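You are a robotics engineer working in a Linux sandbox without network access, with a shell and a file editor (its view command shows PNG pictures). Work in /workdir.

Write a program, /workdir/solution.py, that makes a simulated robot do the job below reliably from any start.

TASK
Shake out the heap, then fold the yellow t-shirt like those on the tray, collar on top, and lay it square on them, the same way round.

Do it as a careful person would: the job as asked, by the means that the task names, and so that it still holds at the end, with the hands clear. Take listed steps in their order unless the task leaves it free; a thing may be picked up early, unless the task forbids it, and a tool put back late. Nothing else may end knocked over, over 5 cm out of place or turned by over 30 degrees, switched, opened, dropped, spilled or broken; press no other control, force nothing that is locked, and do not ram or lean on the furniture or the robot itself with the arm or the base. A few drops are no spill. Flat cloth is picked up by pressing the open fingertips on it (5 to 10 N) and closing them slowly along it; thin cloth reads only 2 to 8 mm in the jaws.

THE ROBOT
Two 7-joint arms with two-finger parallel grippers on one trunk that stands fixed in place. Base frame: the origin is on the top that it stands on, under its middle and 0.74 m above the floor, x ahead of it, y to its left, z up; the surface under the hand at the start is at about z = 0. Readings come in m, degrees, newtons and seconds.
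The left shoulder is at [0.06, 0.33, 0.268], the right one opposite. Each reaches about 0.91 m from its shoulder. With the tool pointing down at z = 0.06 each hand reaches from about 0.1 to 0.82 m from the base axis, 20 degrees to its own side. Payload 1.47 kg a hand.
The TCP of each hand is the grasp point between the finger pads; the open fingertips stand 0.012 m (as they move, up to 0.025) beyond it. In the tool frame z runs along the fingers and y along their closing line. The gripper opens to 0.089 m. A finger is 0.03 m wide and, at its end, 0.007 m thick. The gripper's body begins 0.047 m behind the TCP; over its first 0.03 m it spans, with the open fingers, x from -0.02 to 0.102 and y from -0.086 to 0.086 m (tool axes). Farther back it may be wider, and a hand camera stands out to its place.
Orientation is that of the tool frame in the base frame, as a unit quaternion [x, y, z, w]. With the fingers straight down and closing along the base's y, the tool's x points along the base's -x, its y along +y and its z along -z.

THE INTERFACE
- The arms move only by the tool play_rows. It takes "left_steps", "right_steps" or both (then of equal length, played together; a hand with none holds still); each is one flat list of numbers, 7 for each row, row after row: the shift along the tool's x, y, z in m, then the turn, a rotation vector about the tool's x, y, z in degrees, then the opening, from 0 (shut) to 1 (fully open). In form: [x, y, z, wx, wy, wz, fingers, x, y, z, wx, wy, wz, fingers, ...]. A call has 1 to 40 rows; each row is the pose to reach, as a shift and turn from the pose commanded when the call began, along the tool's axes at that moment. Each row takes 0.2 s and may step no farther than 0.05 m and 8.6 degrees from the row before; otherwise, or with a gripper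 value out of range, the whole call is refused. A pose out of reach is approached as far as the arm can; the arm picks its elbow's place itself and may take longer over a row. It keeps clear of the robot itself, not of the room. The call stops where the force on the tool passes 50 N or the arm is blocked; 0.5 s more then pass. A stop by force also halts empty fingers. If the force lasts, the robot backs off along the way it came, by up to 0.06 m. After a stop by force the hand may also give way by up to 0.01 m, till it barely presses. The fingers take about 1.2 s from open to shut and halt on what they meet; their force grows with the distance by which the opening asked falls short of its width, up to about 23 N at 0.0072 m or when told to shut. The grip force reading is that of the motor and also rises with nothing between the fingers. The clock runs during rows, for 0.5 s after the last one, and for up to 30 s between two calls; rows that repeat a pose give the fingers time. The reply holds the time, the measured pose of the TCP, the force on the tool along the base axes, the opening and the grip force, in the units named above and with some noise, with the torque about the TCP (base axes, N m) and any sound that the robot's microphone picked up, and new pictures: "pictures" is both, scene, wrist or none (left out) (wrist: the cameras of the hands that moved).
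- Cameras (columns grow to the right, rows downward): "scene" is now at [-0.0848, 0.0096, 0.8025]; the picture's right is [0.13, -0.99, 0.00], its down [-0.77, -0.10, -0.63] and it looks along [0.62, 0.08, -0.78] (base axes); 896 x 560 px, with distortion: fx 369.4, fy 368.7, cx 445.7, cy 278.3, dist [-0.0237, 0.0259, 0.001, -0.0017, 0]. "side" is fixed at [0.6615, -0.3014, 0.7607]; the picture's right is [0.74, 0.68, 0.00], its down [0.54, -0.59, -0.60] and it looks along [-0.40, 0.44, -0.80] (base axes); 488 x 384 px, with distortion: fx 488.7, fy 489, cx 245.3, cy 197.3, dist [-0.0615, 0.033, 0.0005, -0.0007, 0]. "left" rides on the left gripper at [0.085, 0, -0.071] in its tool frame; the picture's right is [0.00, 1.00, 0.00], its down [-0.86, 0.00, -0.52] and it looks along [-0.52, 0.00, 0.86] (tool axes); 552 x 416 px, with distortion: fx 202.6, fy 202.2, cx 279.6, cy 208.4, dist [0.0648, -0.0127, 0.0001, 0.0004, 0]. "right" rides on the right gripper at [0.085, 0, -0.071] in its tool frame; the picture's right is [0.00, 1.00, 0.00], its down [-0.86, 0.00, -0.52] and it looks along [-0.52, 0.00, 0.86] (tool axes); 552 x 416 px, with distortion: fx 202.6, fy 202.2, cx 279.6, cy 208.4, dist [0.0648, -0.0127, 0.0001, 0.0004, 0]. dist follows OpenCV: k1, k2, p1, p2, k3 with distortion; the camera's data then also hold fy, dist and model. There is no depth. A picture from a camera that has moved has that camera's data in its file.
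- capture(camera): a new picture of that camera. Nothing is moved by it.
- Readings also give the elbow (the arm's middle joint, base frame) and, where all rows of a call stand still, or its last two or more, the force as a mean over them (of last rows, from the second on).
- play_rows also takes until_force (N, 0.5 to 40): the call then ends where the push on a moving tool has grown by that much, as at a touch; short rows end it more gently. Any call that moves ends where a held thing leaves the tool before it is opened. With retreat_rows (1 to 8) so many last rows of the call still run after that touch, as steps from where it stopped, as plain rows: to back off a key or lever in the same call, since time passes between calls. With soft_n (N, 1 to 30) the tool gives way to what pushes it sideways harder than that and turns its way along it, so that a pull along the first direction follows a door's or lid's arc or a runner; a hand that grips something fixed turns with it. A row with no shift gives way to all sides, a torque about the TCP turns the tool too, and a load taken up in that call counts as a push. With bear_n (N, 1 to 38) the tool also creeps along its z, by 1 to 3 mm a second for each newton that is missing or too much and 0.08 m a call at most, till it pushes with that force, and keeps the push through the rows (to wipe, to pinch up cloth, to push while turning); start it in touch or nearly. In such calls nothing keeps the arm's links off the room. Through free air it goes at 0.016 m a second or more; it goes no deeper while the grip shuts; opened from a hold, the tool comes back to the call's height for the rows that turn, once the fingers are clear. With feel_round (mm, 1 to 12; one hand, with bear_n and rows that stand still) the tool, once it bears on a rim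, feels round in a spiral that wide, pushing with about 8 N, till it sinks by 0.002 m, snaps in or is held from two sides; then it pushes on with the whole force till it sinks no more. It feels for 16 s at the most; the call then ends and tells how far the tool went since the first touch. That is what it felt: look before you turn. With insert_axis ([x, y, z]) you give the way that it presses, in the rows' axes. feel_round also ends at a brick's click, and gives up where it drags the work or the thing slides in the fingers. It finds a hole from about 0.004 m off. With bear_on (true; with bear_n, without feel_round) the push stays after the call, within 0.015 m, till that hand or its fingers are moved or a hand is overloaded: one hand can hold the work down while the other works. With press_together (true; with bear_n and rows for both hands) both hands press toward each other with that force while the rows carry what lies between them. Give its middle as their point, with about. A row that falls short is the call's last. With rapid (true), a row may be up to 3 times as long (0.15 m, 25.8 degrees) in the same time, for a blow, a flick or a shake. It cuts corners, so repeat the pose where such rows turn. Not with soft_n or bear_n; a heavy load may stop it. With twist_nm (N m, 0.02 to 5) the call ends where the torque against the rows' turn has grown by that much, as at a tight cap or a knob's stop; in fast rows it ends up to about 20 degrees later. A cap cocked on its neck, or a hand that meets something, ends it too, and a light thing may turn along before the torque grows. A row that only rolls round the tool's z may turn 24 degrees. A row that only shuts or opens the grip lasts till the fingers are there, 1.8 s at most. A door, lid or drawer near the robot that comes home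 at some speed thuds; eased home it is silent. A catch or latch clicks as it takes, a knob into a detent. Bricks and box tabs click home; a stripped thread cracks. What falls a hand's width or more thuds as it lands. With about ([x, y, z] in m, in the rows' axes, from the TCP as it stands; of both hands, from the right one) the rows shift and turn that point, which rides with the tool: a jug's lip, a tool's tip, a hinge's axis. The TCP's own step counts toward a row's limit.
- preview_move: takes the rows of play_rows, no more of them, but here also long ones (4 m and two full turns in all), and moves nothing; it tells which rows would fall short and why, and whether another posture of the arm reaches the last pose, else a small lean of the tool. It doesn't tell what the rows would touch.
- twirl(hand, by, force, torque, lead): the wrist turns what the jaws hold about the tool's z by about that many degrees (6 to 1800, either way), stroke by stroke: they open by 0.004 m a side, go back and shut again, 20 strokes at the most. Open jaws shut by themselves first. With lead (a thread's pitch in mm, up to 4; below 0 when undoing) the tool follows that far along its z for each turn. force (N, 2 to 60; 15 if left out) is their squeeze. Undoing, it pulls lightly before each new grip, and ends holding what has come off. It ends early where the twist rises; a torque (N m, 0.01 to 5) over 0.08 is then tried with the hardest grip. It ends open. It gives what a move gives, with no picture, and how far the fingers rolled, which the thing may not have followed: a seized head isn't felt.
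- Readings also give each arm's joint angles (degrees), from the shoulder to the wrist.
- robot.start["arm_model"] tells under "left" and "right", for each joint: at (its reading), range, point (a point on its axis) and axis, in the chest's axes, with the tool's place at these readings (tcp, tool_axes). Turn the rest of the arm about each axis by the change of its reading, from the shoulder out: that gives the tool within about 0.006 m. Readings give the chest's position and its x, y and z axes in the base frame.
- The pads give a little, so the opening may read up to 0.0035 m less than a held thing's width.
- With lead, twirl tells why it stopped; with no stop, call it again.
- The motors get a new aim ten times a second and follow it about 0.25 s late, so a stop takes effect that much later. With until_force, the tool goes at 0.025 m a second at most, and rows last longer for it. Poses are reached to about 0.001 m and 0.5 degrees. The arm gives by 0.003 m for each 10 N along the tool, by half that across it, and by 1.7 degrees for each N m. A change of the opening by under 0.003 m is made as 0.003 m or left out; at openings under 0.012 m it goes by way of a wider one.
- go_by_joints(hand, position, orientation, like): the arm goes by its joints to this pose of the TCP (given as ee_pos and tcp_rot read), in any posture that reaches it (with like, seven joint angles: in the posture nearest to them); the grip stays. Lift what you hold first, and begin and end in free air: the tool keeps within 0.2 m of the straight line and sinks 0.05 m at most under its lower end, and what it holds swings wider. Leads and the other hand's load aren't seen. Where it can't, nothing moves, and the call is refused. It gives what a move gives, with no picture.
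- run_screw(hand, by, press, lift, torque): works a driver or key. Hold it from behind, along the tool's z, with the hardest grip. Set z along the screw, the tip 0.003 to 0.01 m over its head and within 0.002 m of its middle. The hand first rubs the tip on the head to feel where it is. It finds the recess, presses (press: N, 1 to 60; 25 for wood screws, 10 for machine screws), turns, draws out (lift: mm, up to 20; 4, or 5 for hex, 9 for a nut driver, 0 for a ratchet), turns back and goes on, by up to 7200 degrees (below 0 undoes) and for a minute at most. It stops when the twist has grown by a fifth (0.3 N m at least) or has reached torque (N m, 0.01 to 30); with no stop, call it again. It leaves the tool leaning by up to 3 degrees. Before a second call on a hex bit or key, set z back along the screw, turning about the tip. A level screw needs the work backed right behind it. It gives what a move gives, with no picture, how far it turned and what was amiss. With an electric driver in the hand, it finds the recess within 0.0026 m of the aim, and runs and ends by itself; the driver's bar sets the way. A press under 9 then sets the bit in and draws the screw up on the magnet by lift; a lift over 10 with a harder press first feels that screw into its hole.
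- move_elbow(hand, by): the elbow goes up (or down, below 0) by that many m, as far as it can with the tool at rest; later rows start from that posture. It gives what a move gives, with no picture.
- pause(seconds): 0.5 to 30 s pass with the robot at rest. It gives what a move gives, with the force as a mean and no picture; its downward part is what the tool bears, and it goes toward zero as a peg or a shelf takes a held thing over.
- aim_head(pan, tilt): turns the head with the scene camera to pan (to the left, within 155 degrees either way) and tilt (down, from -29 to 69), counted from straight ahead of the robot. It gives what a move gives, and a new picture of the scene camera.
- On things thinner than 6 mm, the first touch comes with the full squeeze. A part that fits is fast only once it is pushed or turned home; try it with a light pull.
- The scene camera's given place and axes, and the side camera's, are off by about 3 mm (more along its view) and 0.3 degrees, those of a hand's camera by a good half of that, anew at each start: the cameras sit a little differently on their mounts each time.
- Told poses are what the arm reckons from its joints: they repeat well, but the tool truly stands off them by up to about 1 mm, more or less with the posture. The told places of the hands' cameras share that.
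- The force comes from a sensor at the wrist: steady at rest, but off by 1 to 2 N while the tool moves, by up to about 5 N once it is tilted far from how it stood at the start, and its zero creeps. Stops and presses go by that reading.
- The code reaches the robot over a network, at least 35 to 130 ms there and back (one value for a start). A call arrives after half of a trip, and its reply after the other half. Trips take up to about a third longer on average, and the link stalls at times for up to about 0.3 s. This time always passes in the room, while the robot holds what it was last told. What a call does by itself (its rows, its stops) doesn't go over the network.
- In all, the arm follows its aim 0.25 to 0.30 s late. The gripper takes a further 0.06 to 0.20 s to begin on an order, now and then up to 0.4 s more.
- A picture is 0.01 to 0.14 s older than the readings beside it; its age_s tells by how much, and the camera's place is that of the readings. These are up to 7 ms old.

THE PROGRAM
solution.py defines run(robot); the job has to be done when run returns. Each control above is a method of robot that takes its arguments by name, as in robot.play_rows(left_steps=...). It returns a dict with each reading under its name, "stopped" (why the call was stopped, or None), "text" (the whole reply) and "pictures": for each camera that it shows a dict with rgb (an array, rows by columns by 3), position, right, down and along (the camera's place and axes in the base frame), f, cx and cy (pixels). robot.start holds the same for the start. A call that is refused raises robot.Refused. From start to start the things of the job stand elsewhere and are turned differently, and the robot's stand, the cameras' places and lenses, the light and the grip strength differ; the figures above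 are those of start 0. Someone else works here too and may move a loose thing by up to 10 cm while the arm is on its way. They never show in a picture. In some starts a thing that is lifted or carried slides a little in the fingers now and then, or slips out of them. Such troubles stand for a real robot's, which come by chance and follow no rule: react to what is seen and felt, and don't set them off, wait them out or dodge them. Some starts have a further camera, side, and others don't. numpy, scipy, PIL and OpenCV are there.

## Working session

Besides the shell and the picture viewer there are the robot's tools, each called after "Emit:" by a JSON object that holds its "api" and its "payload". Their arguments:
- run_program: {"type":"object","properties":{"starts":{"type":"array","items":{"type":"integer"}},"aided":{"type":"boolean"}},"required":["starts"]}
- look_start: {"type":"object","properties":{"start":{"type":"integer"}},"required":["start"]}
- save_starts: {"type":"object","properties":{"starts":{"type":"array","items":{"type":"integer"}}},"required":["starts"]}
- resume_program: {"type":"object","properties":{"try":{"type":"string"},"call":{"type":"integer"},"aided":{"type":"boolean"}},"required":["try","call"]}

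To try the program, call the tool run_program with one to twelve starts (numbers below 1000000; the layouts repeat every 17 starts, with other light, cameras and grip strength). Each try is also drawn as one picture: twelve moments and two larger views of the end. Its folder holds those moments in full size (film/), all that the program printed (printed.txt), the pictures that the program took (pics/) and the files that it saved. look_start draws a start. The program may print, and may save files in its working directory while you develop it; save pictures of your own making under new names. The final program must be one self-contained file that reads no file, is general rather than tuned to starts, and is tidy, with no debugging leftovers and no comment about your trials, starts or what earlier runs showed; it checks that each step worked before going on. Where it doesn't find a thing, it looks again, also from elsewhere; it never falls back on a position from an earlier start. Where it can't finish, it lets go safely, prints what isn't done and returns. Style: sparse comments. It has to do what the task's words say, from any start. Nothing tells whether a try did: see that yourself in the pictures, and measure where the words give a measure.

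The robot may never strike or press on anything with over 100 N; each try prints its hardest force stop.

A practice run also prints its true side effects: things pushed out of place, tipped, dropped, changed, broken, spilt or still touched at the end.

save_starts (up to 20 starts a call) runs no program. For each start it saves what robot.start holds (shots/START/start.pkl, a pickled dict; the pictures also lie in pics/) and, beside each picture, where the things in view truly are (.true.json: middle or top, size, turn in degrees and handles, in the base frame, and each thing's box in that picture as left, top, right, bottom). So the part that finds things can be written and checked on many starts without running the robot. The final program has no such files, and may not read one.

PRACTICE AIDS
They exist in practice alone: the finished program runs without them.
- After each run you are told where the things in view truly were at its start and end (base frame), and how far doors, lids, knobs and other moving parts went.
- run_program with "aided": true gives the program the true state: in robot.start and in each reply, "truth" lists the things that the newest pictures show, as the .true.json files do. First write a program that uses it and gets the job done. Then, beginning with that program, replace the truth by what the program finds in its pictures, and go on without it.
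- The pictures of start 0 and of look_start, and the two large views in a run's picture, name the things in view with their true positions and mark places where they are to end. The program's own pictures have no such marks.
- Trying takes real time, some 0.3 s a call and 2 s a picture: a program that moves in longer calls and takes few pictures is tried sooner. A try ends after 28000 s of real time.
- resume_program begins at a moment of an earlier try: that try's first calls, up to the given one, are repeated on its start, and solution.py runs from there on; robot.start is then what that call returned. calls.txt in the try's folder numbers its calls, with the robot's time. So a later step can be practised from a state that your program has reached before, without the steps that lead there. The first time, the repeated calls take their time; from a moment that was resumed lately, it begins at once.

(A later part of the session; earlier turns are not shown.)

```bash
cd /workdir && cat src/c_arm.py src/d_room.py
```

```text
# ---------------------------------------------------------------- arm model

UPPER_ARM, FOREARM = (0.293, 0.0525), (0.3425, 0.0775)
WRIST_BACK, WRIST_OUT = 0.247, 0.076
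LINK_RADII = np.array([0.058, 0.056, 0.056, 0.058, 0.055, 0.052, 0.044, 0.044, 0.047, 0.047,
                       0.046, 0.044, 0.044, 0.03, 0.03, 0.026, 0.028, 0.016])
HAND_LINKS, ROLLING_LINKS = slice(10, None), slice(13, 17)
TIP = 0.024
LENS = np.array([0.085, 0, -0.071])
LEANS = np.vstack([[0, 0]] + [size * heading(np.arange(n) * 360 / n) for size, n in ((12, 8), (24, 12), (36, 12))])


def tool_frames(yaw, lean):
    """Tool axes (columns) for a camera bearing and a level vector by which the fingers lean."""
    lean = np.asarray(lean, float)
    yaw = np.broadcast_to(yaw, lean.shape[:-1])
    x = at(heading(yaw), 0)
    upright = np.stack([x, np.cross(-UP, x), np.broadcast_to(-UP, x.shape)], -1)
    tip = Rotation.from_rotvec(np.cross(-UP, at(lean, 0)).reshape(-1, 3), degrees=True)
    return tip.as_matrix().reshape(upright.shape) @ upright


class Posture:
    """Elbow-up postures of one arm for any number of tool poses."""

    def __init__(self, hand, shoulder, tcp, axes):
        x, y, z = axes[..., 0], axes[..., 1], axes[..., 2]
        upper, fore = np.hypot(*UPPER_ARM), np.hypot(*FOREARM)
        upper_kink, fore_kink = np.arctan2(*UPPER_ARM[::-1]), np.arctan2(*FOREARM[::-1])
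        back = tcp - WRIST_BACK * z
        forearm = unit(at(tcp - shoulder, 0))
        for _ in range(6):
            out = unit(forearm - dot(forearm, z)[..., None] * z)
            wrist = back - WRIST_OUT * out
            reach = wrist - shoulder
            ahead = unit(at(reach, 0))
            span = np.clip(norm(reach), 0.08, upper + fore - 1e-3)
            inner = np.arccos((upper ** 2 + fore ** 2 - span ** 2) / (2 * upper * fore))
            pitch = np.arctan2(norm(reach[..., :2]), reach[..., 2]) - np.arccos(
                (upper ** 2 + span ** 2 - fore ** 2) / (2 * upper * span))

            def along(angle):
                return np.sin(angle)[..., None] * ahead + np.cos(angle)[..., None] * UP

            fore_pitch = pitch + np.pi - inner + fore_kink
            forearm = along(fore_pitch)
        elbow = shoulder + upper * along(pitch)
        across = np.cross(UP, ahead)
        hinge = np.cross(out, z)
        mirror = -SIDE[hand]
        self.joints = np.stack([
            mirror * bearing(ahead), np.degrees(pitch - upper_kink), 0 * pitch,
            np.degrees(fore_pitch - pitch + upper_kink),
            mirror * np.degrees(np.arctan2(dot(np.cross(across, hinge), forearm), dot(across, hinge))),
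            np.degrees(np.arccos(np.clip(dot(forearm, z), -1, 1))),
            mirror * np.degrees(np.arctan2(dot(np.cross(out, x), z), dot(out, x)))], -1)
        self.spare = upper + fore - norm(reach)
        self.radius = np.where(dot(ahead, tcp - shoulder) > 0, 1, -1) * norm(reach[..., :2])
        outward = SIDE[hand] * across
        self.links = np.stack([
            shoulder - 0.065 * outward, shoulder + 0.13 * along(pitch - upper_kink) - 0.025 * outward,
            shoulder + 0.22 * along(pitch - upper_kink), elbow, elbow + 0.065 * outward,
            wrist - 0.28 * forearm + 0.03 * outward, wrist - 0.19 * forearm, wrist - 0.11 * forearm,
            wrist - 0.04 * forearm - 0.035 * SIDE[hand] * hinge, wrist,
            back, tcp - 0.185 * z, tcp - 0.125 * z, tcp - 0.07 * z + 0.03 * y, tcp - 0.07 * z - 0.03 * y,
            tcp + 0.09 * x - 0.08 * z, tcp - 0.05 * x - 0.125 * z, tcp], -2)


# ---------------------------------------------------------------- room

RAIL_DEPTH, RAIL_BOTTOM = 0.085, 0.375
HEAD_POST = np.array([[0, 0, 0], [-0.085, 0, 0.8]])
TRAY_HALF = np.array([0.15, 0.1225])
MAP_ORIGIN = np.array([-0.3, -0.9, 0])


def strain(value, comfortable, limit):
    """0 while the value is comfortable, 1 at its limit."""
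    return np.maximum((value - comfortable) / (limit - comfortable), 0)


def worst(*strains):
    return np.max(np.broadcast_arrays(*strains), axis=0)


def price(strains):
    return strains ** 2 + INFEASIBLE * (strains > 1)


def local(points, place):
    """Table points in the frame of a place (x, y, bearing)."""
    return turned(points[..., :2] - place[:2], -place[2])


def placed(points, places):
    """Points given in the frame of one or many places, on the table."""
    ahead = heading(places[..., None, 2])
    points = np.asarray(points, float)
    return places[..., None, :2] + points[..., :1] * ahead + points[..., 1:2] * ahead[..., ::-1] * [-1, 1]


def carried(place, before, after):
    """Where a place goes as the frame that it lies in moves."""
    return np.r_[placed([local(place, before)], after)[0], place[2] + after[2] - before[2]]


def is_near(place, other, distance, turn):
    return norm(place[:2] - other[:2]) < distance and abs(wrap(place[2] - other[2])) < turn


def patch(back, front, half_width):
    """Points that cover a rectangle."""
    along = np.linspace(back, front, int((front - back) / 0.05) + 2)
    across = np.linspace(-half_width, half_width, int(half_width / 0.025) + 2)
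    return np.array(list(itertools.product(along, across)))


TRAY_CORNERS = TRAY_HALF * np.array(list(itertools.product((-1, 1), repeat=2)))
TRAY_AREA = patch(-TRAY_HALF[0], *TRAY_HALF)
TRAY_EDGE = TRAY_AREA[np.isclose(np.abs(TRAY_AREA), TRAY_HALF).any(1)]


def box_distance(points, place, half):
    over = np.abs(local(points, place)) - half
    return norm(np.maximum(over, 0)) + np.minimum(over.max(-1), 0)


class Room:
    """The walls, the robot's own fixed parts and the tray."""

    def __init__(self, shoulders, facing, depth):
        self.shoulders, self.facing, self.depth = shoulders, facing, depth
        self.normal, self.rightward = heading(facing), heading(facing - 90)
        self.left_end = shoulders["left"][:2] @ self.rightward - 0.08
        self.right_end, self.front = 0.8, depth - 0.7
        self.tray = None
        self.tables = {}
        self.blind_spots = None

    def azimuth(self, hand, points):
        return bearing(points[..., :2] - self.shoulders[hand][:2])

    def crowding(self, points, tray=True):
        """Strain of table points that something is to lie on."""
        sideways = points @ self.rightward
        gaps = [self.depth - points @ self.normal, self.right_end - sideways, sideways - self.left_end + 0.02,
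                norm(points - [0.015, 0]) - 0.07, points @ self.normal - self.front]
        gaps += [norm(points - shoulder[:2]) - 0.075 for shoulder in self.shoulders.values()]
        if tray and self.tray is not None:
            gaps.append(box_distance(points, self.tray, TRAY_HALF) - 0.01)
        return strain(np.min(gaps, axis=0), 0.03, 0)

    def note_blind_spots(self, eye, poses):
        """Maps what the arms in these poses hide from the head."""
        balls = [([0.045, 0, 0.09], 0.04)]
        for hand, shoulder in self.shoulders.items():
            balls += zip(self.posture(hand, poses[hand]).links, LINK_RADII + 0.01)
            balls += [(shoulder * [1, 1, share], 0.07) for share in (0.3, 0.7, 1)]
        points = at(MAP_ORIGIN[:2] + 0.02 * np.moveaxis(np.indices((56, 72)), 0, -1), 0)
        gaps = [segment_distance(np.array(centre), eye, points) - radius for centre, radius in balls]
        self.blind_spots = 1.0 * (np.min(gaps, axis=0) < 0)

    def hidden(self, points):
        index = np.moveaxis((points - MAP_ORIGIN[:2]) / 0.02, -1, 0)
        return ndimage.map_coordinates(self.blind_spots, index, order=1, mode="nearest")

    def posture(self, hand, poses):
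        axes = tool_frames(poses[..., 3], poses[..., 4:])
        return Posture(hand, self.shoulders[hand], poses[..., :3] - TIP * axes[..., 2], axes)

    def arm_strain(self, hand, posture, any_roll=False):
        links, joints = posture.links, posture.joints
        to_wall = self.depth - links[..., :2] @ self.normal
        gaps = np.min([
            to_wall, np.hypot(np.maximum(to_wall - RAIL_DEPTH, 0), short_of(links[..., 2], RAIL_BOTTOM)),
            self.right_end - links[..., :2] @ self.rightward, segment_distance(links, *HEAD_POST) - 0.05,
            norm(links - [0.045, 0, 0.09]) - 0.045], axis=0)
        grip = links[..., HAND_LINKS, :]
        own = [segment_distance(grip, at(s, 0), s) - (0.08 if name == hand else 0.12) for name, s in self.shoulders.items()]
        own += [norm(grip - links[..., k:k + 1, :]) - LINK_RADII[k] for k in range(3)]
        gaps[..., HAND_LINKS] = np.minimum(gaps[..., HAND_LINKS], np.min(own, axis=0))
        gaps -= LINK_RADII
        if any_roll:
            gaps[..., ROLLING_LINKS] = 1
        return worst(
            strain(gaps.min(-1), 0.04, 0.012), strain(posture.spare, 0.04, 0.012),
            strain(posture.radius, 0.12, 0.05), strain(np.abs(joints[..., 0]), 140, 165),
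            strain(joints[..., 1], -80, -105), strain(joints[..., 3], 160, 175),
            strain(np.abs(joints[..., 4]), 70, 120), strain(joints[..., 5], 28, 12),
            0 if any_roll else strain(np.abs(joints[..., 6]), 120, 150))

    def effort(self, hand, tips):
        """A quick estimate of what it costs a hand to be at these points."""
        cell = np.array([0.04, 0.04, 0.15])
        if hand not in self.tables:
            grid = MAP_ORIGIN + cell * np.moveaxis(np.indices((28, 36, 5)), 0, -1)
            best = np.full(grid.shape[:-1], 4.0)
            near = norm(grid - self.shoulders[hand]) < 0.9
            poses = np.zeros((near.sum(), len(LEANS), 6))
            poses[..., :3], poses[..., 4:] = grid[near][:, None], LEANS
            cost = self.arm_strain(hand, self.posture(hand, poses), True) ** 2 + (norm(LEANS) / 45) ** 2
            cost += (grid[near][:, None, 2] == 0) * (0.4 * (norm(LEANS) > 13) + 4 * (norm(LEANS) > 25))
            best[near] = np.minimum(cost.min(-1), 4)
            self.tables[hand] = best + strain(norm((grid - self.shoulders[OTHER[hand]])[..., :2]), 0.33, 0.15) ** 2
        index = np.moveaxis((tips - MAP_ORIGIN) / cell, -1, 0)
        return ndimage.map_coordinates(self.tables[hand], index, order=1, mode="nearest")
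```

```bash
cd /workdir && cat src/e_plan.py src/f_arms.py
```

```text
# ---------------------------------------------------------------- planning

# A pose is the fingertips' x, y, z, the bearing of the hand's camera and the lean of the fingers.
# A waypoint adds how far the planner may change that lean, along and across the camera's bearing.
FIXED, ON_TABLE, SLIGHT, MODEST, FREE = (0, 0), (25, 0), (13, 13), (25, 25), (37, 37)
CORNER_SHIFT = 0.00045  # m per degree: a leaning finger pinches with its lower corner


def waypoints(tips, yaw, leeway, lean=(0, 0)):
    tips = np.atleast_2d(tips)
    way = np.zeros((len(tips), 8))
    way[:, :3], way[:, 3], way[:, 4:6], way[:, 6:] = tips, yaw, lean, leeway
    return way


def staying(pose, count=1):
    return np.tile(np.r_[pose[:6], FIXED], (count, 1))


def subdivided(ways, step, turn):
    """The hands' ways in equally many short steps, and where their original points went."""
    changes = [np.diff(way, axis=0) for way in ways.values()]
    counts = np.max([np.maximum(norm(d[:, :3]) / step, (np.abs(d[:, 3]) + norm(d[:, 4:6])) / turn)
                     for d in changes], axis=0)
    marks = np.r_[0, np.cumsum(np.maximum(np.ceil(counts), 1))].astype(int)
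    steps = np.arange(marks[-1] + 1)
    return {hand: np.stack([np.interp(steps, marks, column) for column in way.T], -1)
            for hand, way in ways.items()}, marks


class Choices:
    """The leans that one hand may take at each of its waypoints, with their prices."""

    def __init__(self, room, hand, way, penalty):
        allowed = (np.abs(LEANS) <= way[:, None, 6:] + 1e-6).all(-1)
        point, lean = np.nonzero(allowed)
        poses = way[point, :6]
        poses[:, 4:] += placed(LEANS, at(0 * way[:, :2], way[:, 3]))[point, lean]
        pinching = way[point, 6] > way[point, 7]
        poses[pinching, :2] += CORNER_SHIFT * poses[pinching, 4:]
        posture = room.posture(hand, poses)
        cost = price(room.arm_strain(hand, posture)) + (norm(LEANS[lean]) / np.where(pinching, 14, 45)) ** np.where(pinching, 3, 2)
        self.poses, self.links, self.cost = [], [], []
        for k in range(len(way)):
            here = np.flatnonzero(point == k)
            here = here[cost[here] < cost[here].min() + INFEASIBLE / 2]
            self.poses.append(poses[here])
            self.links.append(posture.links[here].astype(np.float32))
            self.cost.append(cost[here])
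        self.cost[0] += penalty
        self.least = sum(c.min() for c in self.cost)

    def changes(self, k):
        swing = norm(self.poses[k - 1][:, None, 4:] - self.poses[k][:, 4:])
        return (swing / 35) ** 2 + 2 * (swing > 26)


def arm_gap(left, right):
    """Least distance between the arms for each pair of their postures."""
    radii = LINK_RADII + 0.03 * (np.arange(len(LINK_RADII)) < 5)
    reach = [norm(links - links[:1]).max(0) + radii for links in (left, right)]
    a, b = np.nonzero(norm(left[0][:, None] - right[0]) - reach[0][:, None] - reach[1] < 0.04)
    if not len(a):
        return np.ones((len(left), len(right)))
    p, q = left[:, a].transpose(1, 0, 2), right[:, b].transpose(1, 0, 2)
    squares = dot(p, p)[:, :, None] + dot(q, q)[:, None] - 2 * p @ q.transpose(0, 2, 1)
    return (np.sqrt(np.abs(squares)) - (radii[a] + radii[b]).astype(np.float32)[:, None, None]).min(0)


def best_leans(left, right):
    """The cheapest poses of both hands along their ways, by dynamic programming."""
    total, trail = 0, []
    for k in range(len(left.cost)):
        if k:
            by_left = total[:, None, :] + left.changes(k)[:, :, None]
            by_right = by_left.min(0)[:, :, None] + right.changes(k)
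            trail.append((by_left.argmin(0), by_right.argmin(1)))
            total = by_right.min(1)
        near = strain(arm_gap(left.links[k], right.links[k]), 0.035, 0.008)
        total = total + left.cost[k][:, None] + right.cost[k] + price(near)
    picks = [np.unravel_index(total.argmin(), total.shape)]
    for from_left, from_right in reversed(trail):
        i, j = picks[0]
        picks.insert(0, (from_left[i, from_right[i, j]], from_right[i, j]))
    return total.min(), {hand: np.array([poses[pick[n]] for poses, pick in zip(choices.poses, picks)])
                         for n, (hand, choices) in enumerate(zip(HANDS, (left, right)))}


class Plan:
    """Poses for both hands; each may be rolled by any of the given angles, the first two preferred."""

    def __init__(self, room, ways, rolls=None):
        ways, self.marks = subdivided(ways, 0.09, 25)
        options = [[Choices(room, hand, ways[hand] + np.eye(8)[3] * roll, 3.0 * (n > 1))
                    for n, roll in enumerate((rolls or {}).get(hand, [0]))] for hand in HANDS]
        self.cost, self.poses = np.inf, None
        for left, right in sorted(itertools.product(*options), key=lambda pair: pair[0].least + pair[1].least):
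            if left.least + right.least < min(self.cost, np.inf if self.poses is None else INFEASIBLE):
                cost, poses = best_leans(left, right)
                if cost < self.cost:
                    self.cost, self.poses = cost, poses
        self.feasible = self.cost < INFEASIBLE

    def pose(self, hand, key):
        return self.poses[hand][self.marks[key]]

    def leg(self, first, last, hands):
        return {hand: self.poses[hand][self.marks[first] + 1:self.marks[last] + 1] for hand in hands}


def travel_way(room, hand, start, goal):
    """Eight waypoints through free air: up, across and down, never winding the wrist through its stop."""
    share = np.linspace(0, 1, 6)[:, None]
    ends = np.array([start[:3], goal[:3]])
    if np.allclose(start, goal):
        return staying(start, 8)
    if norm(ends[0, :2] - ends[1, :2]) > 0.04:
        ends[:, 2] = np.maximum(ends[:, 2], TRAVEL_HEIGHT)
    tips = ends[0] + share * (ends[1] - ends[0])
    base, azimuths = room.shoulders[hand][:2], room.azimuth(hand, ends)
    if abs(azimuths[1] - azimuths[0]) > 60:
        radii = norm(ends[:, :2] - base)
        tips[:, :2] = base + (radii[0] + share * np.diff(radii)) * heading(azimuths[0] + share[:, 0] * np.diff(azimuths))
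        tips[1:-1, :2] -= short_of(room.depth - tips[1:-1, :2] @ room.normal, 0.16)[:, None] * room.normal
    rolls = wrap(np.array([start[3], goal[3]]) - azimuths)
    way = waypoints(np.vstack([start[:3], tips, goal[:3]]), 0, FREE)
    way[:, 3] = room.azimuth(hand, way) + rolls[0] + np.r_[0, share[:, 0], 1] * np.diff(rolls)
    way[:2, 4:], way[-2:, 4:] = np.r_[start[4:6], FIXED], np.r_[goal[4:6], FIXED]
    way[1, 6:] = way[-2, 6:] = SLIGHT
    return way


def plan_travel(room, starts, goals):
    """Both hands at once where that is easy, else one after the other."""
    ways = {hand: travel_way(room, hand, starts[hand], goals.get(hand, starts[hand])) for hand in HANDS}
    plans = [Plan(room, ways)]
    for first in HANDS if len(goals) == 2 and not plans[0].feasible else ():
        second = OTHER[first]
        plans.append(Plan(room, {first: np.vstack([ways[first], staying(ways[first][-1], 7)]),
                                 second: np.vstack([staying(ways[second][0], 7), ways[second]])}))
    return min(plans, key=lambda plan: plan.cost)


def viewing_pose(room, rest, points):
    """The hand, and its pose, whose camera sees all these points from as straight above as it can."""
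    centre = points.mean(0)
    poses = np.array([np.r_[centre[:2] + turned(shift, yaw), height, yaw, lean] for yaw, height, shift, lean in itertools.product(
        range(0, 360, 20), (0.27, 0.33, 0.39), 0.06 * np.mgrid[-1:3, -2:3].reshape(2, -1).T, LEANS[[0, 1, 3, 5, 7]])])
    axes = tool_frames(poses[:, 3], poses[:, 4:])
    lens = poses[:, :3] + axes @ (LENS - TIP * UP)
    x, y, z = np.moveaxis((points - lens[:, None]) @ axes, -1, 0)
    cut_off = worst(strain(-x / z, 0.7, 0.85), strain(x / z, 0.12, 0.22), strain(np.abs(y) / (0.86 * z - 0.52 * x), 0.95, 1.2))
    quality = 6 * cut_off.max(-1) + (norm(lens[:, :2] - centre[:2]) / 0.2) ** 2 + 3 * poses[:, 2] + norm(poses[:, 4:]) / 40
    costs = []
    for hand in HANDS:
        posture, other = room.posture(hand, poses), room.posture(OTHER[hand], rest[OTHER[hand]][None])
        near = strain(arm_gap(posture.links, other.links)[:, 0], 0.06, 0.015)
        costs.append(quality + 2 * price(room.arm_strain(hand, posture)) + price(near) + strain(np.abs(posture.joints[:, 6]), 45, 135))
    which, k = np.unravel_index(np.argmin(costs), np.shape(costs))
    return HANDS[which], poses[k]


# ---------------------------------------------------------------- moving

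ONE_LAYER, TWO_LAYERS, FOUR_LAYERS = 0.0012, 0.0033, 0.0054


class Arms:
    """Plays planned poses on the robot and checks that they are reached."""

    def __init__(self, robot, room):
        self.robot, self.room, self.reading = robot, room, robot.start
        self.opening = {hand: 1.0 for hand in HANDS}
        self.rest = {hand: self.resting_pose(hand) for hand in HANDS}

    def resting_pose(self, hand):
        """Drawn in above the table, as far out of the head's view as the walls allow."""
        azimuths = SIDE[hand] * np.arange(10, -60, -5)
        tips = at(self.room.shoulders[hand][:2] + 0.21 * heading(azimuths), 0.28)
        poses = waypoints(tips, azimuths, FIXED)[:, :6]
        cost = price(self.room.arm_strain(hand, self.room.posture(hand, poses))) + 0.02 * np.arange(len(poses))
        return poses[cost.argmin()]

    def frame(self, hand):
        return np.array(self.reading[hand + "_ee_pos"], float), Rotation.from_quat(self.reading[hand + "_tcp_rot"])

    def pose(self, hand):
        tcp, rotation = self.frame(hand)
        x, _, z = rotation.as_matrix().T
        lean = unit(z[:2]) * np.degrees(np.arccos(np.clip(-z[2], -1, 1)))
        along = tool_frames(0, lean).T @ x
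        return np.r_[tcp + TIP * z, -bearing(along), lean]

    def poses(self):
        return {hand: self.pose(hand) for hand in HANDS}

    def holds(self, hand, thickness=ONE_LAYER):
        return self.reading[hand + "_gripper_width"] > thickness

    def check_hold(self, hands):
        if not all(self.holds(hand) for hand in hands):
            raise Setback("the cloth is not in the fingers")

    def play(self, poses, step=0.045, linger=0, **options):
        """Goes through these poses; tells whether something stopped the hands."""
        ways = {}
        for hand, way in poses.items():
            way = np.vstack([self.pose(hand), np.atleast_2d(way)[:, :6]])
            way[0, 3] = way[1, 3] + wrap(way[0, 3] - way[1, 3])
            ways[hand] = way
        ways, _ = subdivided(ways, step, 8)
        ways = {hand: np.vstack([way[1:]] + [way[-1:]] * linger) for hand, way in ways.items()}
        for first in range(0, len(next(iter(ways.values()))), 40):
            part = {hand: way[first:first + 40] for hand, way in ways.items()}
            self.call(self.robot.play_rows, **{hand + "_steps": self.rows(hand, way) for hand, way in part.items()},
                      **options)
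            if "until_force" in options and self.reading["stopped"]:
                return True
            for hand, way in part.items():
                miss = self.pose(hand) - way[-1]
                if "bear_n" not in options and (norm(miss[:3]) > 0.025 or abs(wrap(miss[3])) + norm(miss[4:]) > 15):
                    log("short", hand, miss, self.reading["text"][:600])  # DEV
                    raise Setback(f"the {hand} hand did not get where it should")
        return False

    def rows(self, hand, way):
        tcp, rotation = self.frame(hand)
        axes = tool_frames(way[:, 3], way[:, 4:])
        shifts = rotation.inv().apply(way[:, :3] - TIP * axes[..., 2] - tcp)
        turns = (rotation.inv() * Rotation.from_matrix(axes)).as_rotvec(degrees=True)
        return np.c_[shifts, turns, np.broadcast_to(self.opening[hand], len(way))].ravel().tolist()

    def call(self, control, **arguments):
        try:
            self.reading = control(**arguments)
        except self.robot.Refused as refusal:
            raise Setback(f"a move was refused ({refusal})")
        for h in HANDS:  # DEV
            if h + "_steps" in arguments or arguments.get("hand") == h:  # DEV
                log("   ", h[0], self.reading["t"], np.round(self.pose(h)[:3], 3), self.pose(h)[3:].round().astype(int), "F", self.reading[h + "_force"], "w", "%.4f" % self.reading[h + "_gripper_width"], [round(v) for v in self.reading[h + "_joint angles"]], (self.reading["stopped"] or "")[:90])  # DEV

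    def still_rows(self, openings, **options):
        steps = [value for opening in openings for value in [0.0] * 6 + [float(opening)]]
        self.call(self.robot.play_rows, **{hand + "_steps": steps for hand in options.pop("hands")}, **options)

    def set_opening(self, hands, opening):
        self.opening.update({hand: opening for hand in hands})
        self.still_rows([opening], hands=hands)

    def pinch(self, hands):
        """Presses the open fingertips on the cloth and closes them slowly along it."""
        opening = self.opening[hands[0]]
        self.opening.update({hand: 0.0 for hand in hands})
        self.still_rows([opening] * 3 + [opening / 2, 0], hands=hands, bear_n=7)

    def settle(self, hand, tolerance=14):
        """Brings the arm back to its elbow-up posture, from which it drifts as it moves."""
        pose, joints = self.pose(hand), np.array(self.reading[hand + "_joint angles"])
        if abs(joints[2]) > 80 and abs(joints[1]) > 25:
            # A shoulder that has turned over is unwound with the upper arm upright, where the hand swings least.
            azimuth = -40 * SIDE[hand]
            upright = np.r_[self.room.shoulders[hand][:2] + 0.4 * heading(azimuth), 0.22, azimuth, 0, 0]
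            if self.glide({hand: upright}, only_if_clear=True):
                self.by_joints(hand, upright)
                self.glide({hand: pose})
                joints = self.reading[hand + "_joint angles"]
        if np.abs(self.room.posture(hand, pose).joints - joints).max() > tolerance:
            self.by_joints(hand, pose)

    def by_joints(self, hand, pose):
        axes = tool_frames(pose[3], pose[4:])
        self.call(self.robot.go_by_joints, hand=hand, position=(pose[:3] - TIP * axes[:, 2]).tolist(),
                  orientation=Rotation.from_matrix(axes).as_quat().tolist(), like=self.room.posture(hand, pose).joints.tolist())

    def glide(self, goals, only_if_clear=False, retries=2):
        plan = plan_travel(self.room, self.poses(), goals)
        log("  travel", round(plan.cost, 1))  # DEV
        try:
            if plan.feasible or not only_if_clear:
                self.play({hand: plan.poses[hand][1:] for hand in goals})
        except Setback:
            if self.reading["stopped"] or not retries:
                raise
            return self.glide(goals, only_if_clear, retries - 1)
        return plan.feasible

    def travel(self, goals, opening=None):
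        if opening is not None:
            self.opening.update({hand: opening for hand in goals})
        self.glide(goals)
        for hand in goals:
            self.settle(hand)

    def resting(self, hand):
        return norm(self.pose(hand)[:3] - self.rest[hand][:3]) < 0.02

    def park(self, hands=HANDS):
        goals = {hand: self.rest[hand] for hand in hands if not self.resting(hand)}
        if goals:
            self.travel(goals)

    def draw_in(self):
        """From any posture: first away from the walls, then into the resting posture."""
        for hand in HANDS:
            pose, rest = self.pose(hand), self.rest[hand]
            try:
                self.play({hand: np.r_[rest[:2] + 0.03 * heading(rest[3] - SIDE[hand] * 45), rest[2:3], pose[3:]]})
            except Setback:
                pass
            self.by_joints(hand, rest)

    def set_down(self, hand):
        """Lays what one hand holds on a free part of the table."""
        spots = places_on_table(self.room)[::24]
        tight = self.room.crowding(placed(patch(-0.15, 0.15, 0.15), spots)).mean(-1)
        spot = spots[(4 * tight + sum(self.room.effort(h, at(spots, 0.1)) for h in HANDS)).argmin()]
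        pose = np.r_[spot[:2], 0.4, self.room.azimuth(hand, spot), 0, 0]
        plan = Plan(self.room, {hand: waypoints([pose[:3], at(spot, 0.08)], pose[3], FREE),
                                OTHER[hand]: staying(self.pose(OTHER[hand]), 2)})
        self.travel({hand: plan.pose(hand, 0)})
        self.play(plan.leg(0, 1, [hand]))

    def withdraw(self):
        """Sets down whatever the hands hold and parks them."""
        carrier = next((hand for hand in HANDS if self.opening[hand] == 0 and self.holds(hand)), None)
        try:
            if carrier:
                self.set_opening([OTHER[carrier]], 0.6)
                self.park([OTHER[carrier]])
                self.set_down(carrier)
        except Setback:
            pass
        try:
            self.set_opening(HANDS, 0.6)
            self.park()
        except Setback:
            self.draw_in()

    def shake(self, hands):
        top = {hand: self.pose(hand) for hand in hands}
        self.play({hand: [raised(pose, -0.12), pose] * 3 for hand, pose in top.items()}, step=0.14, linger=3, rapid=True)

    def stretch(self, widest):
        """Draws the hands apart till the cloth between them is taut; gives their distance."""
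        def apart(gap):
            poses = self.poses()
            line = poses["left"][:3] - poses["right"][:3]
            return {hand: pose + np.r_[SIDE[hand] * unit(line) * (gap - norm(line)) / 2, 0, 0, 0]
                    for hand, pose in poses.items()}

        if self.gap() < widest and self.play(apart(widest), step=0.02, until_force=2.5):
            self.play(apart(self.gap() - 0.01))
        return self.gap()

    def gap(self):
        return norm(self.pose("left")[:3] - self.pose("right")[:3])


def raised(pose, height):
    return pose + np.eye(6)[2] * height
```

```bash
cd /workdir && cat src/g_carry.py src/h_shirt.py
```

```text
# ---------------------------------------------------------------- carrying cloth

HOVER, PINCH, HANG = 0, 1, 7


def crossing(left, right):
    """Price of two hands standing behind each other, or on each other's side."""
    return strain(unit(left - right)[..., 1], 0.6, -0.6) ** 2


def pair_effort(room, points):
    """What it costs to pinch these pairs of table points, with whichever hand suits each."""
    return np.min([room.effort("left", at(points[..., k, :], 0)) + room.effort("right", at(points[..., 1 - k, :], 0))
                   + crossing(points[..., k, :], points[..., 1 - k, :]) for k in (0, 1)], axis=0)


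def places_on_table(room):
    deep, wide, angle = np.meshgrid(room.depth - np.arange(0.03, 0.7, 0.02), np.arange(room.left_end, room.right_end, 0.04),
                                    room.facing + np.arange(-180, 180, 15), indexing="ij")
    centres = deep.reshape(-1, 1) * room.normal + wide.reshape(-1, 1) * room.rightward
    return at(centres, angle.ravel())[room.crowding(centres, tray=False) < 1]


def pinching_way(point, height, yaw=0):
    return np.vstack([waypoints(at(point, height + 0.07), yaw, MODEST), waypoints(at(point, height), yaw, ON_TABLE)])


class Carry:
    """Pinching the cloth at one or two points, letting it hang, and laying it down at a place.

    The profile lists distances ahead of that place and heights; ahead is the bearing, on the cloth
    as it lies now, that is to point the way the hands move as they lay it.
    """

    def __init__(self, points, closings, ahead, profile, footprint, gap=None, height=0.008, rise=0.6, leeway=FREE,
                 on_tray=False, pace=0.045, leaves_flap=False, heaped=False, thickness=(ONE_LAYER, ONE_LAYER)):
        self.points, self.closings, self.ahead = np.atleast_2d(points), closings, ahead
        self.profile, self.footprint = np.array(profile, float), footprint
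        self.height, self.rise, self.leeway, self.on_tray, self.pace = height, rise, leeway, on_tray, pace
        self.leaves_flap, self.heaped, self.thickness = leaves_flap, heaped, thickness
        self.span = norm(self.points[0] - self.points[-1])
        self.gap = self.span if gap is None else gap
        self.start = np.r_[self.points.mean(0), ahead]
        self.sides = np.sign(local(self.points, self.start)[:, 1]) * (len(self.points) - 1)
        self.assignments = [HANDS, HANDS[::-1]] if len(self.points) == 2 else [(hand,) for hand in HANDS]

    def laying_tips(self, n, places, gap):
        across = np.full(len(self.profile), self.sides[n] * gap / 2)
        return at(placed(np.c_[self.profile[:, 0], across], places), self.profile[:, 1])

    def laying_way(self, n, place, gap):
        tips = self.laying_tips(n, place, gap)
        way = waypoints(np.vstack([tips, tips[-1] + 0.07 * UP]), 0, self.leeway)
        way[-2:, 6:] = np.minimum(self.leeway, MODEST)
        return way

    def with_yaw(self, room, hand, way, yaw, turns):
        """Two hands turn with the cloth between them; a single one just keeps its wrist still."""
        if len(self.points) == 1:
            turns = room.azimuth(hand, way) - room.azimuth(hand, way[0])
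        way[:, 3] = yaw + turns
        return way

    def plan(self, room, rest, hands, place):
        share = np.linspace(0, 1, HANG - PINCH)
        turns = wrap(place[2] - self.ahead) * np.clip((share - self.rise / 2) / (1 - self.rise / 2), 0, 1)
        hang = placed([[self.profile[0, 0], 0]], place)[0]
        middles = at(self.start[:2] + share[:, None] * (hang - self.start[:2]), self.ahead + turns)
        heights = np.interp(share, [0, self.rise], [self.height + 0.09, self.profile[0, 1]])
        lifted = placed(np.outer(self.sides, [0, min(self.span, self.gap) / 2]), middles)
        to_wall = room.depth - (lifted @ room.normal).max(-1)
        lifted -= (short_of(to_wall, 0.125) * np.interp(share, [0, 0.2, 0.8, 1], [0.4, 1, 1, 0]))[:, None, None] * room.normal
        ways = {}
        for n, hand in enumerate(hands):
            way = np.vstack([pinching_way(self.points[n], self.height), waypoints(at(lifted[:, n], heights), 0, self.leeway),
                             self.laying_way(n, place, self.gap)])
            ways[hand] = self.with_yaw(room, hand, way, 90, np.r_[0, 0, turns, [turns[-1]] * (len(self.profile) + 1)])
        rolls = {hand: np.add.outer(self.closings[n], [0, 180]).ravel() for n, hand in enumerate(hands)}
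        return Plan(room, {hand: ways.get(hand, staying(rest[hand], len(way))) for hand in HANDS}, rolls)

    def plan_laying(self, room, poses, hands, place):
        gap = min(norm(poses[hands[0]][:3] - poses[hands[-1]][:3]), self.gap + 0.01)
        ways = {hand: staying(pose, len(self.profile) + 2) for hand, pose in poses.items()}
        for n, hand in enumerate(hands):
            ways[hand][1:] = self.laying_way(n, place, gap)
            self.with_yaw(room, hand, ways[hand], poses[hand][3], 0)
        return Plan(room, ways)

    def estimates(self, room, hands, places):
        tips = {hand: self.laying_tips(n, places, self.gap) for n, hand in enumerate(hands)}
        cost = sum(room.effort(hand, tips[hand]).max(-1) + room.effort(hand, at(self.points[n:n + 1], 0))
                   for n, hand in enumerate(hands))
        if len(hands) == 2:
            cost += crossing(tips["left"][:, -1], tips["right"][:, -1]) + (wrap(places[:, 2] - self.ahead) / 100) ** 2
            cost += crossing(*(self.points[hands.index(hand)] for hand in HANDS))
        return cost + 0.5 * norm(places[:, :2] - self.start[:2])

    def choose(self, room, rest, places, extra=0, follow_up=None, tries=24):
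        """The hands, the place and the plan that suit best, or None."""
        extra = extra + np.zeros(len(places))
        kept = (extra < 4) & (np.abs(wrap(places[:, 2] - self.ahead)) < (110 if len(self.points) == 2 else 181))
        places, extra = places[kept], extra[kept]
        if not len(places):
            return None
        costs = np.array([self.estimates(room, hands, places) + extra for hands in self.assignments])
        kept = costs.min(0) < costs.min() + 8
        places, costs = places[kept], costs[:, kept]
        covered = placed(self.footprint, places)
        costs += price(room.crowding(covered, not self.on_tray).max(-1)) + 25 * room.hidden(covered).mean(-1)
        found = []
        for _ in range(tries):
            which, k = np.unravel_index(costs.argmin(), costs.shape)
            if costs[which, k] >= INFEASIBLE or len(found) == 3:
                break
            hands, place = self.assignments[which], places[k]
            plan = self.plan(room, rest, hands, place)
            cost = plan.cost + (follow_up(place) if follow_up and plan.feasible else 0)
            if cost < INFEASIBLE:
                found.append(Choice(cost / len(plan.poses["left"]) + costs[which, k], self, hands, place, plan))
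            likeness = np.exp(-(norm(places[:, :2] - place[:2]) / 0.06) ** 2 - (wrap(places[:, 2] - place[2]) / 20) ** 2)
            costs[which] += 0.8 * likeness + 0.05 * (cost >= INFEASIBLE)
            costs[which, k] = INFEASIBLE
        return cheapest(found)


Choice = collections.namedtuple("Choice", "cost carry hands place plan")


def cheapest(choices):
    return min(filter(None, choices), key=lambda choice: choice.cost, default=None)


# ---------------------------------------------------------------- the tray by its rim

RIM, RIM_LEAN, RIM_HEIGHT = 0.1475, 18, 0.0065
FRICTION_RADIUS = 0.105


def rim_way(trays, end, height):
    """A hand on the rim at one end of the tray, leaning away from the pile."""
    trays = np.atleast_2d(trays)
    tips = at(placed([[end * RIM, 0]], trays)[:, 0], height)
    return waypoints(tips, trays[:, 2] + 90, FIXED, -end * RIM_LEAN * heading(trays[:, 2]))


def tray_paths(start, goal):
    """Straight and bowed ways from one place to another, with their prices."""
    share = np.linspace(0, 1, 9)[:, None]
    shift = np.r_[goal[:2] - start[:2], wrap(goal[2] - start[2])]
    arch = 4 * share * (1 - share)
    for bow, skew, twist in itertools.product(np.linspace(-0.45, 0.45, 13), (0, -0.6, 0.6), (0, -15, 15, -30, 30)):
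        aside = bow * (1 + skew * (2 * share - 1)) * turned(shift[:2], 90)
        yield start + share * shift + arch * at(aside, twist), abs(bow) + 0.05 * abs(skew) + abs(twist) / 200


def prying(path, end):
    """The torque with which the tray's friction pries the jaws apart along a path, as a share of the most it can be."""
    shifts, spins = np.diff(path[:, :2], axis=0), FRICTION_RADIUS * np.radians(np.diff(path[:, 2]))
    torques = FRICTION_RADIUS * spins - end * RIM * dot(shifts, heading(path[1:, 2] + 90))
    return np.abs(torques) / np.hypot(FRICTION_RADIUS, RIM) / (np.hypot(norm(shifts), spins) + 1e-6)


Haul = collections.namedtuple("Haul", "cost hand end path plan")


def haul_along(room, rest, path):
    hauls = []
    for hand, end in itertools.product(HANDS, (1, -1)):
        way = np.vstack([rim_way(path[0], end, 0.11), rim_way(path, end, RIM_HEIGHT), rim_way(path[-1], end, 0.11)])
        if room.effort(hand, way[:, :3]).max() < 3.9:
            plan = Plan(room, {hand: way, OTHER[hand]: staying(rest[OTHER[hand]], len(way))}, {hand: [0, 180]})
            if plan.feasible:
                hauls.append(Haul(plan.cost / len(way) + 1.5 * (prying(path, end) ** 4).mean(), hand, end, path, plan))
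    return cheapest(hauls)


def plan_haul(room, rest, start, goal, keep_clear=None, tightest=0.8):
    """How to slide the tray past everything else to a goal, or to where the grip is changed; else None."""
    paths = []
    for path, cost in tray_paths(start, goal):
        tight = room.crowding(placed(TRAY_EDGE, path), tray=False).max(-1)
        if keep_clear is not None:
            tight = np.maximum(tight, [strain(box_distance(keep_clear, place, TRAY_HALF).min(), 0.04, 0.012) for place in path])
        if tight.max() <= max(tightest, tight[0] + 0.2, tight[-1] + 0.2):
            paths.append((cost + (tight ** 2).mean(), path))
    paths = sorted(paths, key=lambda item: item[0])[:12:3]
    for split in (None, 4, 2, 6):
        hauls = []
        for cost, path in paths:
            legs = [haul_along(room, rest, leg) for leg in ([path[:split + 1], path[split:]] if split else [path])]
            if all(legs):
                hauls.append(legs[0]._replace(cost=cost + sum(leg.cost for leg in legs) + 0.5 * bool(split)))
        if hauls:
            return cheapest(hauls)
    return None


# ---------------------------------------------------------------- the shirt's shape

# The flat shirt, seen from its row of flags: x runs to the collar, y to the side.
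HALF_SHIRT = np.array([[0.089, 0.025], [0.106, 0.053], [0.083, 0.105], [0.051, 0.142], [-0.042, 0.241],
                       [-0.107, 0.19], [-0.084, 0.168], [-0.379, 0.172]])
SHIRT = np.vstack([HALF_SHIRT, HALF_SHIRT[::-1] * [1, -1]])
SHIRT_AREA = cv2.contourArea(SHIRT.astype(np.float32))
EDGE_GRIPS = np.array([[0.04, 0.135], [-0.362, 0.157]])
WAIST, SIDE_FOLD, HEM_REACH = -0.134, 0.105, 0.338


def along_outline(corners, count):
    loop = np.vstack([corners, corners[:1]])
    run = np.r_[0, np.cumsum(norm(np.diff(loop, axis=0)))]
    return np.stack([np.interp(np.linspace(0, run[-1], count, endpoint=False), run, column) for column in loop.T], -1)


class Region:
    """A flat area that tells how far outside it points are."""

    def __init__(self, mask, origin, cell):
        self.origin, self.cell = origin, cell
        self.field = (cell * (ndimage.distance_transform_edt(~mask) - ndimage.distance_transform_edt(mask)
                              + mask - 0.5)).astype(np.float32)
        self.points = origin + cell * np.argwhere(mask)[:, ::-1]
        self.area, self.centre = len(self.points) * cell ** 2, self.points.mean(0)
        contours, _ = cv2.findContours(mask.astype(np.uint8), cv2.RETR_EXTERNAL, cv2.CHAIN_APPROX_NONE)
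        self.outline = origin + cell * max(contours, key=len)[:, 0]

    def distance(self, points):
        pixels = ((points - self.origin) / self.cell).astype(np.float32).reshape(-1, *points.shape[-2:])
        return cv2.remap(self.field, pixels, None, cv2.INTER_LINEAR, borderMode=cv2.BORDER_REPLICATE).reshape(
            points.shape[:-1])

    def ends(self):
        """The two points that lie farthest apart."""
        hull = cv2.convexHull(self.outline.astype(np.float32))[:, 0]
        spans = norm(hull[:, None] - hull)
        return hull[list(np.unravel_index(spans.argmax(), spans.shape))]

    def extent(self, place, axis, offset):
        """From where to where the region reaches along one axis of a place, at an offset along the other."""
        points = local(self.points, place)
        line = points[np.abs(points[:, 1 - axis] - offset) < 0.004, axis]
        return np.array([line.min(), line.max()]) if len(line) else np.zeros(2)

    def inside_tip(self, tip, depth=0.016):
        """A point to pinch just inside a tip, and the bearing in which the tip points."""
        outward = unit(tip - self.points[norm(self.points - tip) < 0.04].mean(0))
        return tip - depth * outward, bearing(outward)


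FLAT = Region(cv2.fillPoly(np.zeros((500, 500), np.uint8), [((SHIRT + 0.5) / 0.002).round().astype(np.int32)], 1) > 0,
              np.array([-0.5, -0.5]), 0.002)


def firmness(points):
    """Sleeves flop about, so they count for less than the body."""
    return np.where(np.abs(points[:, 1]) > 0.176, 0.35, 1)


def beyond_fold(points, shapes):
    """A shape is a place of the flat shirt, then the bearing and offset of a line beyond which it is folded over."""
    return dot(points - FLAT.centre, heading(shapes[..., None, 3])) - shapes[..., None, 4]


def mirrored(points, shapes, over):
    return points - 2 * over[..., None] * heading(shapes[..., None, 3])


def folded(points, shapes):
    """Where points of the flat shirt lie on the table."""
    return placed(mirrored(points, shapes, np.maximum(beyond_fold(points, shapes), 0)), shapes)


def shape_distance(points, shapes):
    inverse = at(0 * shapes[..., :2], -shapes[..., 2])
    points = placed(points - shapes[..., None, :2], inverse)
    over = beyond_fold(points, shapes)
    return np.maximum(np.minimum(FLAT.distance(points), FLAT.distance(mirrored(points, shapes, over))), over)


class ShirtFit:
    """The flat or once folded shirt that explains a silhouette best.

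    After the shirt was laid by one side, the bearings of its collar and of that side are known.
    """

    def __init__(self, region, bunting=None, bearings=None):
        self.region, self.bunting, self.bearings = region, bunting, bearings
        self.seen, self.rim = along_outline(region.outline, 70), along_outline(SHIRT, 60)
        shapes = self.first_guesses()
        random = np.random.default_rng(0)
        for keep, scale in zip((60, 60, 40, 30, 20, 12, 8, 5, 3, 3), 0.75 ** np.arange(10)):
            shapes = shapes[np.argsort(self.misfit(shapes))[:keep]]
            tried = shapes[:, None] + scale * random.normal(size=(keep, 90, 5)) * [0.012, 0.012, 4, 8, 0.015]
            tried[:, 0] = shapes
            shapes = tried[np.arange(keep), self.misfit(tried.reshape(-1, 5)).reshape(keep, -1).argmin(1)]
        self.shape, self.error = shapes[self.misfit(shapes).argmin()], self.misfit(shapes).min()

    def first_guesses(self):
        folds = np.array([[0, 0, 0, angle, offset] for angle in range(0, 360, 15) for offset in np.arange(0, 0.28, 0.03)])
        cloth = FLAT.points[::97]
        over = beyond_fold(cloth, folds)
        weights = np.where(FLAT.distance(mirrored(cloth, folds, over)) < 0, 0.5, 1)
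        centres = (folded(cloth, folds) * weights[..., None]).sum(1) / weights.sum(1)[:, None]
        shapes = [np.c_[self.region.centre - turned(centres, angle), np.full(len(folds), angle), folds[:, 3:]]
                  for angle in range(0, 360, 10)]
        return np.vstack(shapes + ([folds + np.r_[self.bunting, 0, 0]] if self.bunting is not None else []))

    def misfit(self, shapes):
        misses = np.c_[shape_distance(self.seen, shapes), np.maximum(self.region.distance(folded(self.rim, shapes)), 0)]
        cost = (np.log1p((misses / 0.008) ** 2) * np.r_[np.ones(len(self.seen)), firmness(self.rim)]).mean(1)
        if self.bunting is not None:
            flags = placed(FLAGS, self.bunting)
            found = folded(FLAGS, shapes)
            cost += 0.1 * np.log1p((np.minimum(norm(found - flags).mean(1), norm(found - flags[::-1]).mean(1)) / 0.012) ** 2)
        if self.bearings is not None:
            turns = np.abs(wrap(np.c_[shapes[:, 2], shapes[:, 2] + shapes[:, 3]] - self.bearings))
            cost += (strain(turns, 15, 35) ** 2).sum(1)
        return cost

    def last_held(self, choice):
        """The side by which the shirt was laid, and the same again if its sleeve was left on top."""
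        side = choice and np.sign(local(choice.place, self.shape)[1])
        return side, side if choice and choice.carry.leaves_flap else None

    def side_grips(self, side):
        """Where to take a shoulder and the hem corner below it, and how doubtful that is; None where they lie double."""
        points = EDGE_GRIPS * [1, side]
        over = beyond_fold(points, self.shape)
        doubled = (FLAT.distance(mirrored(points, self.shape, over)) < 0.018) & (np.abs(over) > 0.03)
        if doubled.any() or over.max() > 0.03:
            return None
        grips, errors = map(np.array, zip(*map(self.match, points)))
        if self.bearings is not None and over[1] < -0.1:
            outward = heading(self.shape[2] + 135 * side)
            corner = self.region.outline[(self.region.outline @ outward).argmax()]
            errors[1] = (norm(corner - 0.022 * outward - grips[1]) / 0.07) ** 2
            grips[1] = corner - 0.022 * outward
        return (grips, errors.max()) if errors.max() < 2.5 else None

    def match(self, point):
        """Where a point of the shirt lies, going by the outline around it, and how badly that fits."""
        rim = along_outline(SHIRT, 200)
        shifts = np.array(list(itertools.product(np.arange(-0.03, 0.031, 0.002), repeat=2)))
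        near = rim[(norm(rim - point) < 0.09) & (shape_distance(folded(rim, self.shape), self.shape) > -0.004)]
        if not len(near):
            return point, np.inf
        misses = self.region.distance(folded(near, self.shape) + shifts[:, None])
        cost = (np.log1p((misses / 0.005) ** 2) * firmness(near)).mean(1) + (norm(shifts) / 0.035) ** 2
        matched = folded(point[None], self.shape)[0] + shifts[cost.argmin()]
        nudge = norm(shifts) + (self.region.distance(matched + shifts) > -0.013)
        return matched + shifts[nudge.argmin()], cost.min() + 20 * nudge.min()

    def waist_grips(self, narrowest):
        """Points inside both side edges, on the line where the shirt is folded in half; None unless it lies open there."""
        axis = np.r_[(self.shape[:2] + self.bunting[:2]) / 2, self.shape[2]]
        edges = np.array([self.region.extent(axis, 1, x) * [-1, 1] for x in (WAIST, WAIST - 0.035, WAIST - 0.07)])
        body = edges[:2].min(0)
        log("waist", edges.T, "print", local(self.bunting, self.shape), float(wrap(self.shape[2] - self.bunting[2])))  # DEV
        if not is_near(self.shape, self.bunting, 0.03, 16):
            return None
        if not narrowest < body.sum() < 0.365 or edges.min() < 0.115:
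            return None
        return placed([[WAIST, 0.02 - body[0]], [WAIST, body[1] - 0.02]], axis)

    def diagonal(self):
        """The outline's points at a sleeve and at the opposite hem corner."""
        pairs = folded(np.array([SHIRT[4], SHIRT[8], SHIRT[11], SHIRT[7]]), self.shape).reshape(2, 2, 2)
        pair = pairs[norm(pairs[:, 0] - pairs[:, 1]).argmax()]
        tips = []
        for point, other in (pair, pair[::-1]):
            outline = self.region.outline
            tips.append(outline[(norm(outline - other) - 3 * np.maximum(norm(outline - point), 0.07)).argmax()])
        return np.array(tips)


class Folded:
    """A folded shirt with its print on top: its place, pointing to the collar, and its measures."""

    def __init__(self, region, bunting):
        self.region, self.bunting = region, bunting
        offsets = np.linspace(-0.075, 0.075, 11)
        bottom = np.array([region.extent(bunting, 0, y)[0] for y in offsets])
        self.skew = -np.degrees(np.arctan(np.polyfit(offsets, bottom, 1)[0]))
        self.axis = bunting + [0, 0, np.clip(self.skew / 2, -4, 4)]
        back, front = np.percentile(local(region.points, self.axis)[:, 0], [0.3, 99.7])
        self.sides = np.array([region.extent(self.axis, 1, x) for x in np.linspace(back + 0.025, front - 0.05, 16)])
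        middle = np.median(self.sides, axis=0)
        self.length, self.width = front - back, middle[1] - middle[0]
        self.bulge, self.off_centre = np.abs(self.sides - middle).max(), middle.mean()
        self.place = np.r_[placed([[(back + front) / 2, self.off_centre * (self.width < 0.26)]], self.axis)[0], self.axis[2]]

    def edge(self, side):
        """How far one side edge is from the print's middle, at the shoulder and at the bottom."""
        edge = (side * self.sides).max(1)
        return np.array([np.median(edge[-5:]), np.median(edge[:5])])

    def grips(self, side, inset):
        """Points on the line along which one side is folded under: over the hem near the shoulder, and at the bottom."""
        offsets = side * np.minimum(self.edge(side) - 0.011, SIDE_FOLD)
        bottom, top = (self.region.extent(self.axis, 0, y - side * 0.008)[end] for end, y in enumerate(offsets[::-1]))
        hem = HEM_REACH + 2 * bottom
        shoulder = np.clip(min(top - 0.02, hem - 0.028), 0.025, 0.055) - inset
        return placed(np.c_[[shoulder, bottom + 0.02], offsets], self.axis)
```

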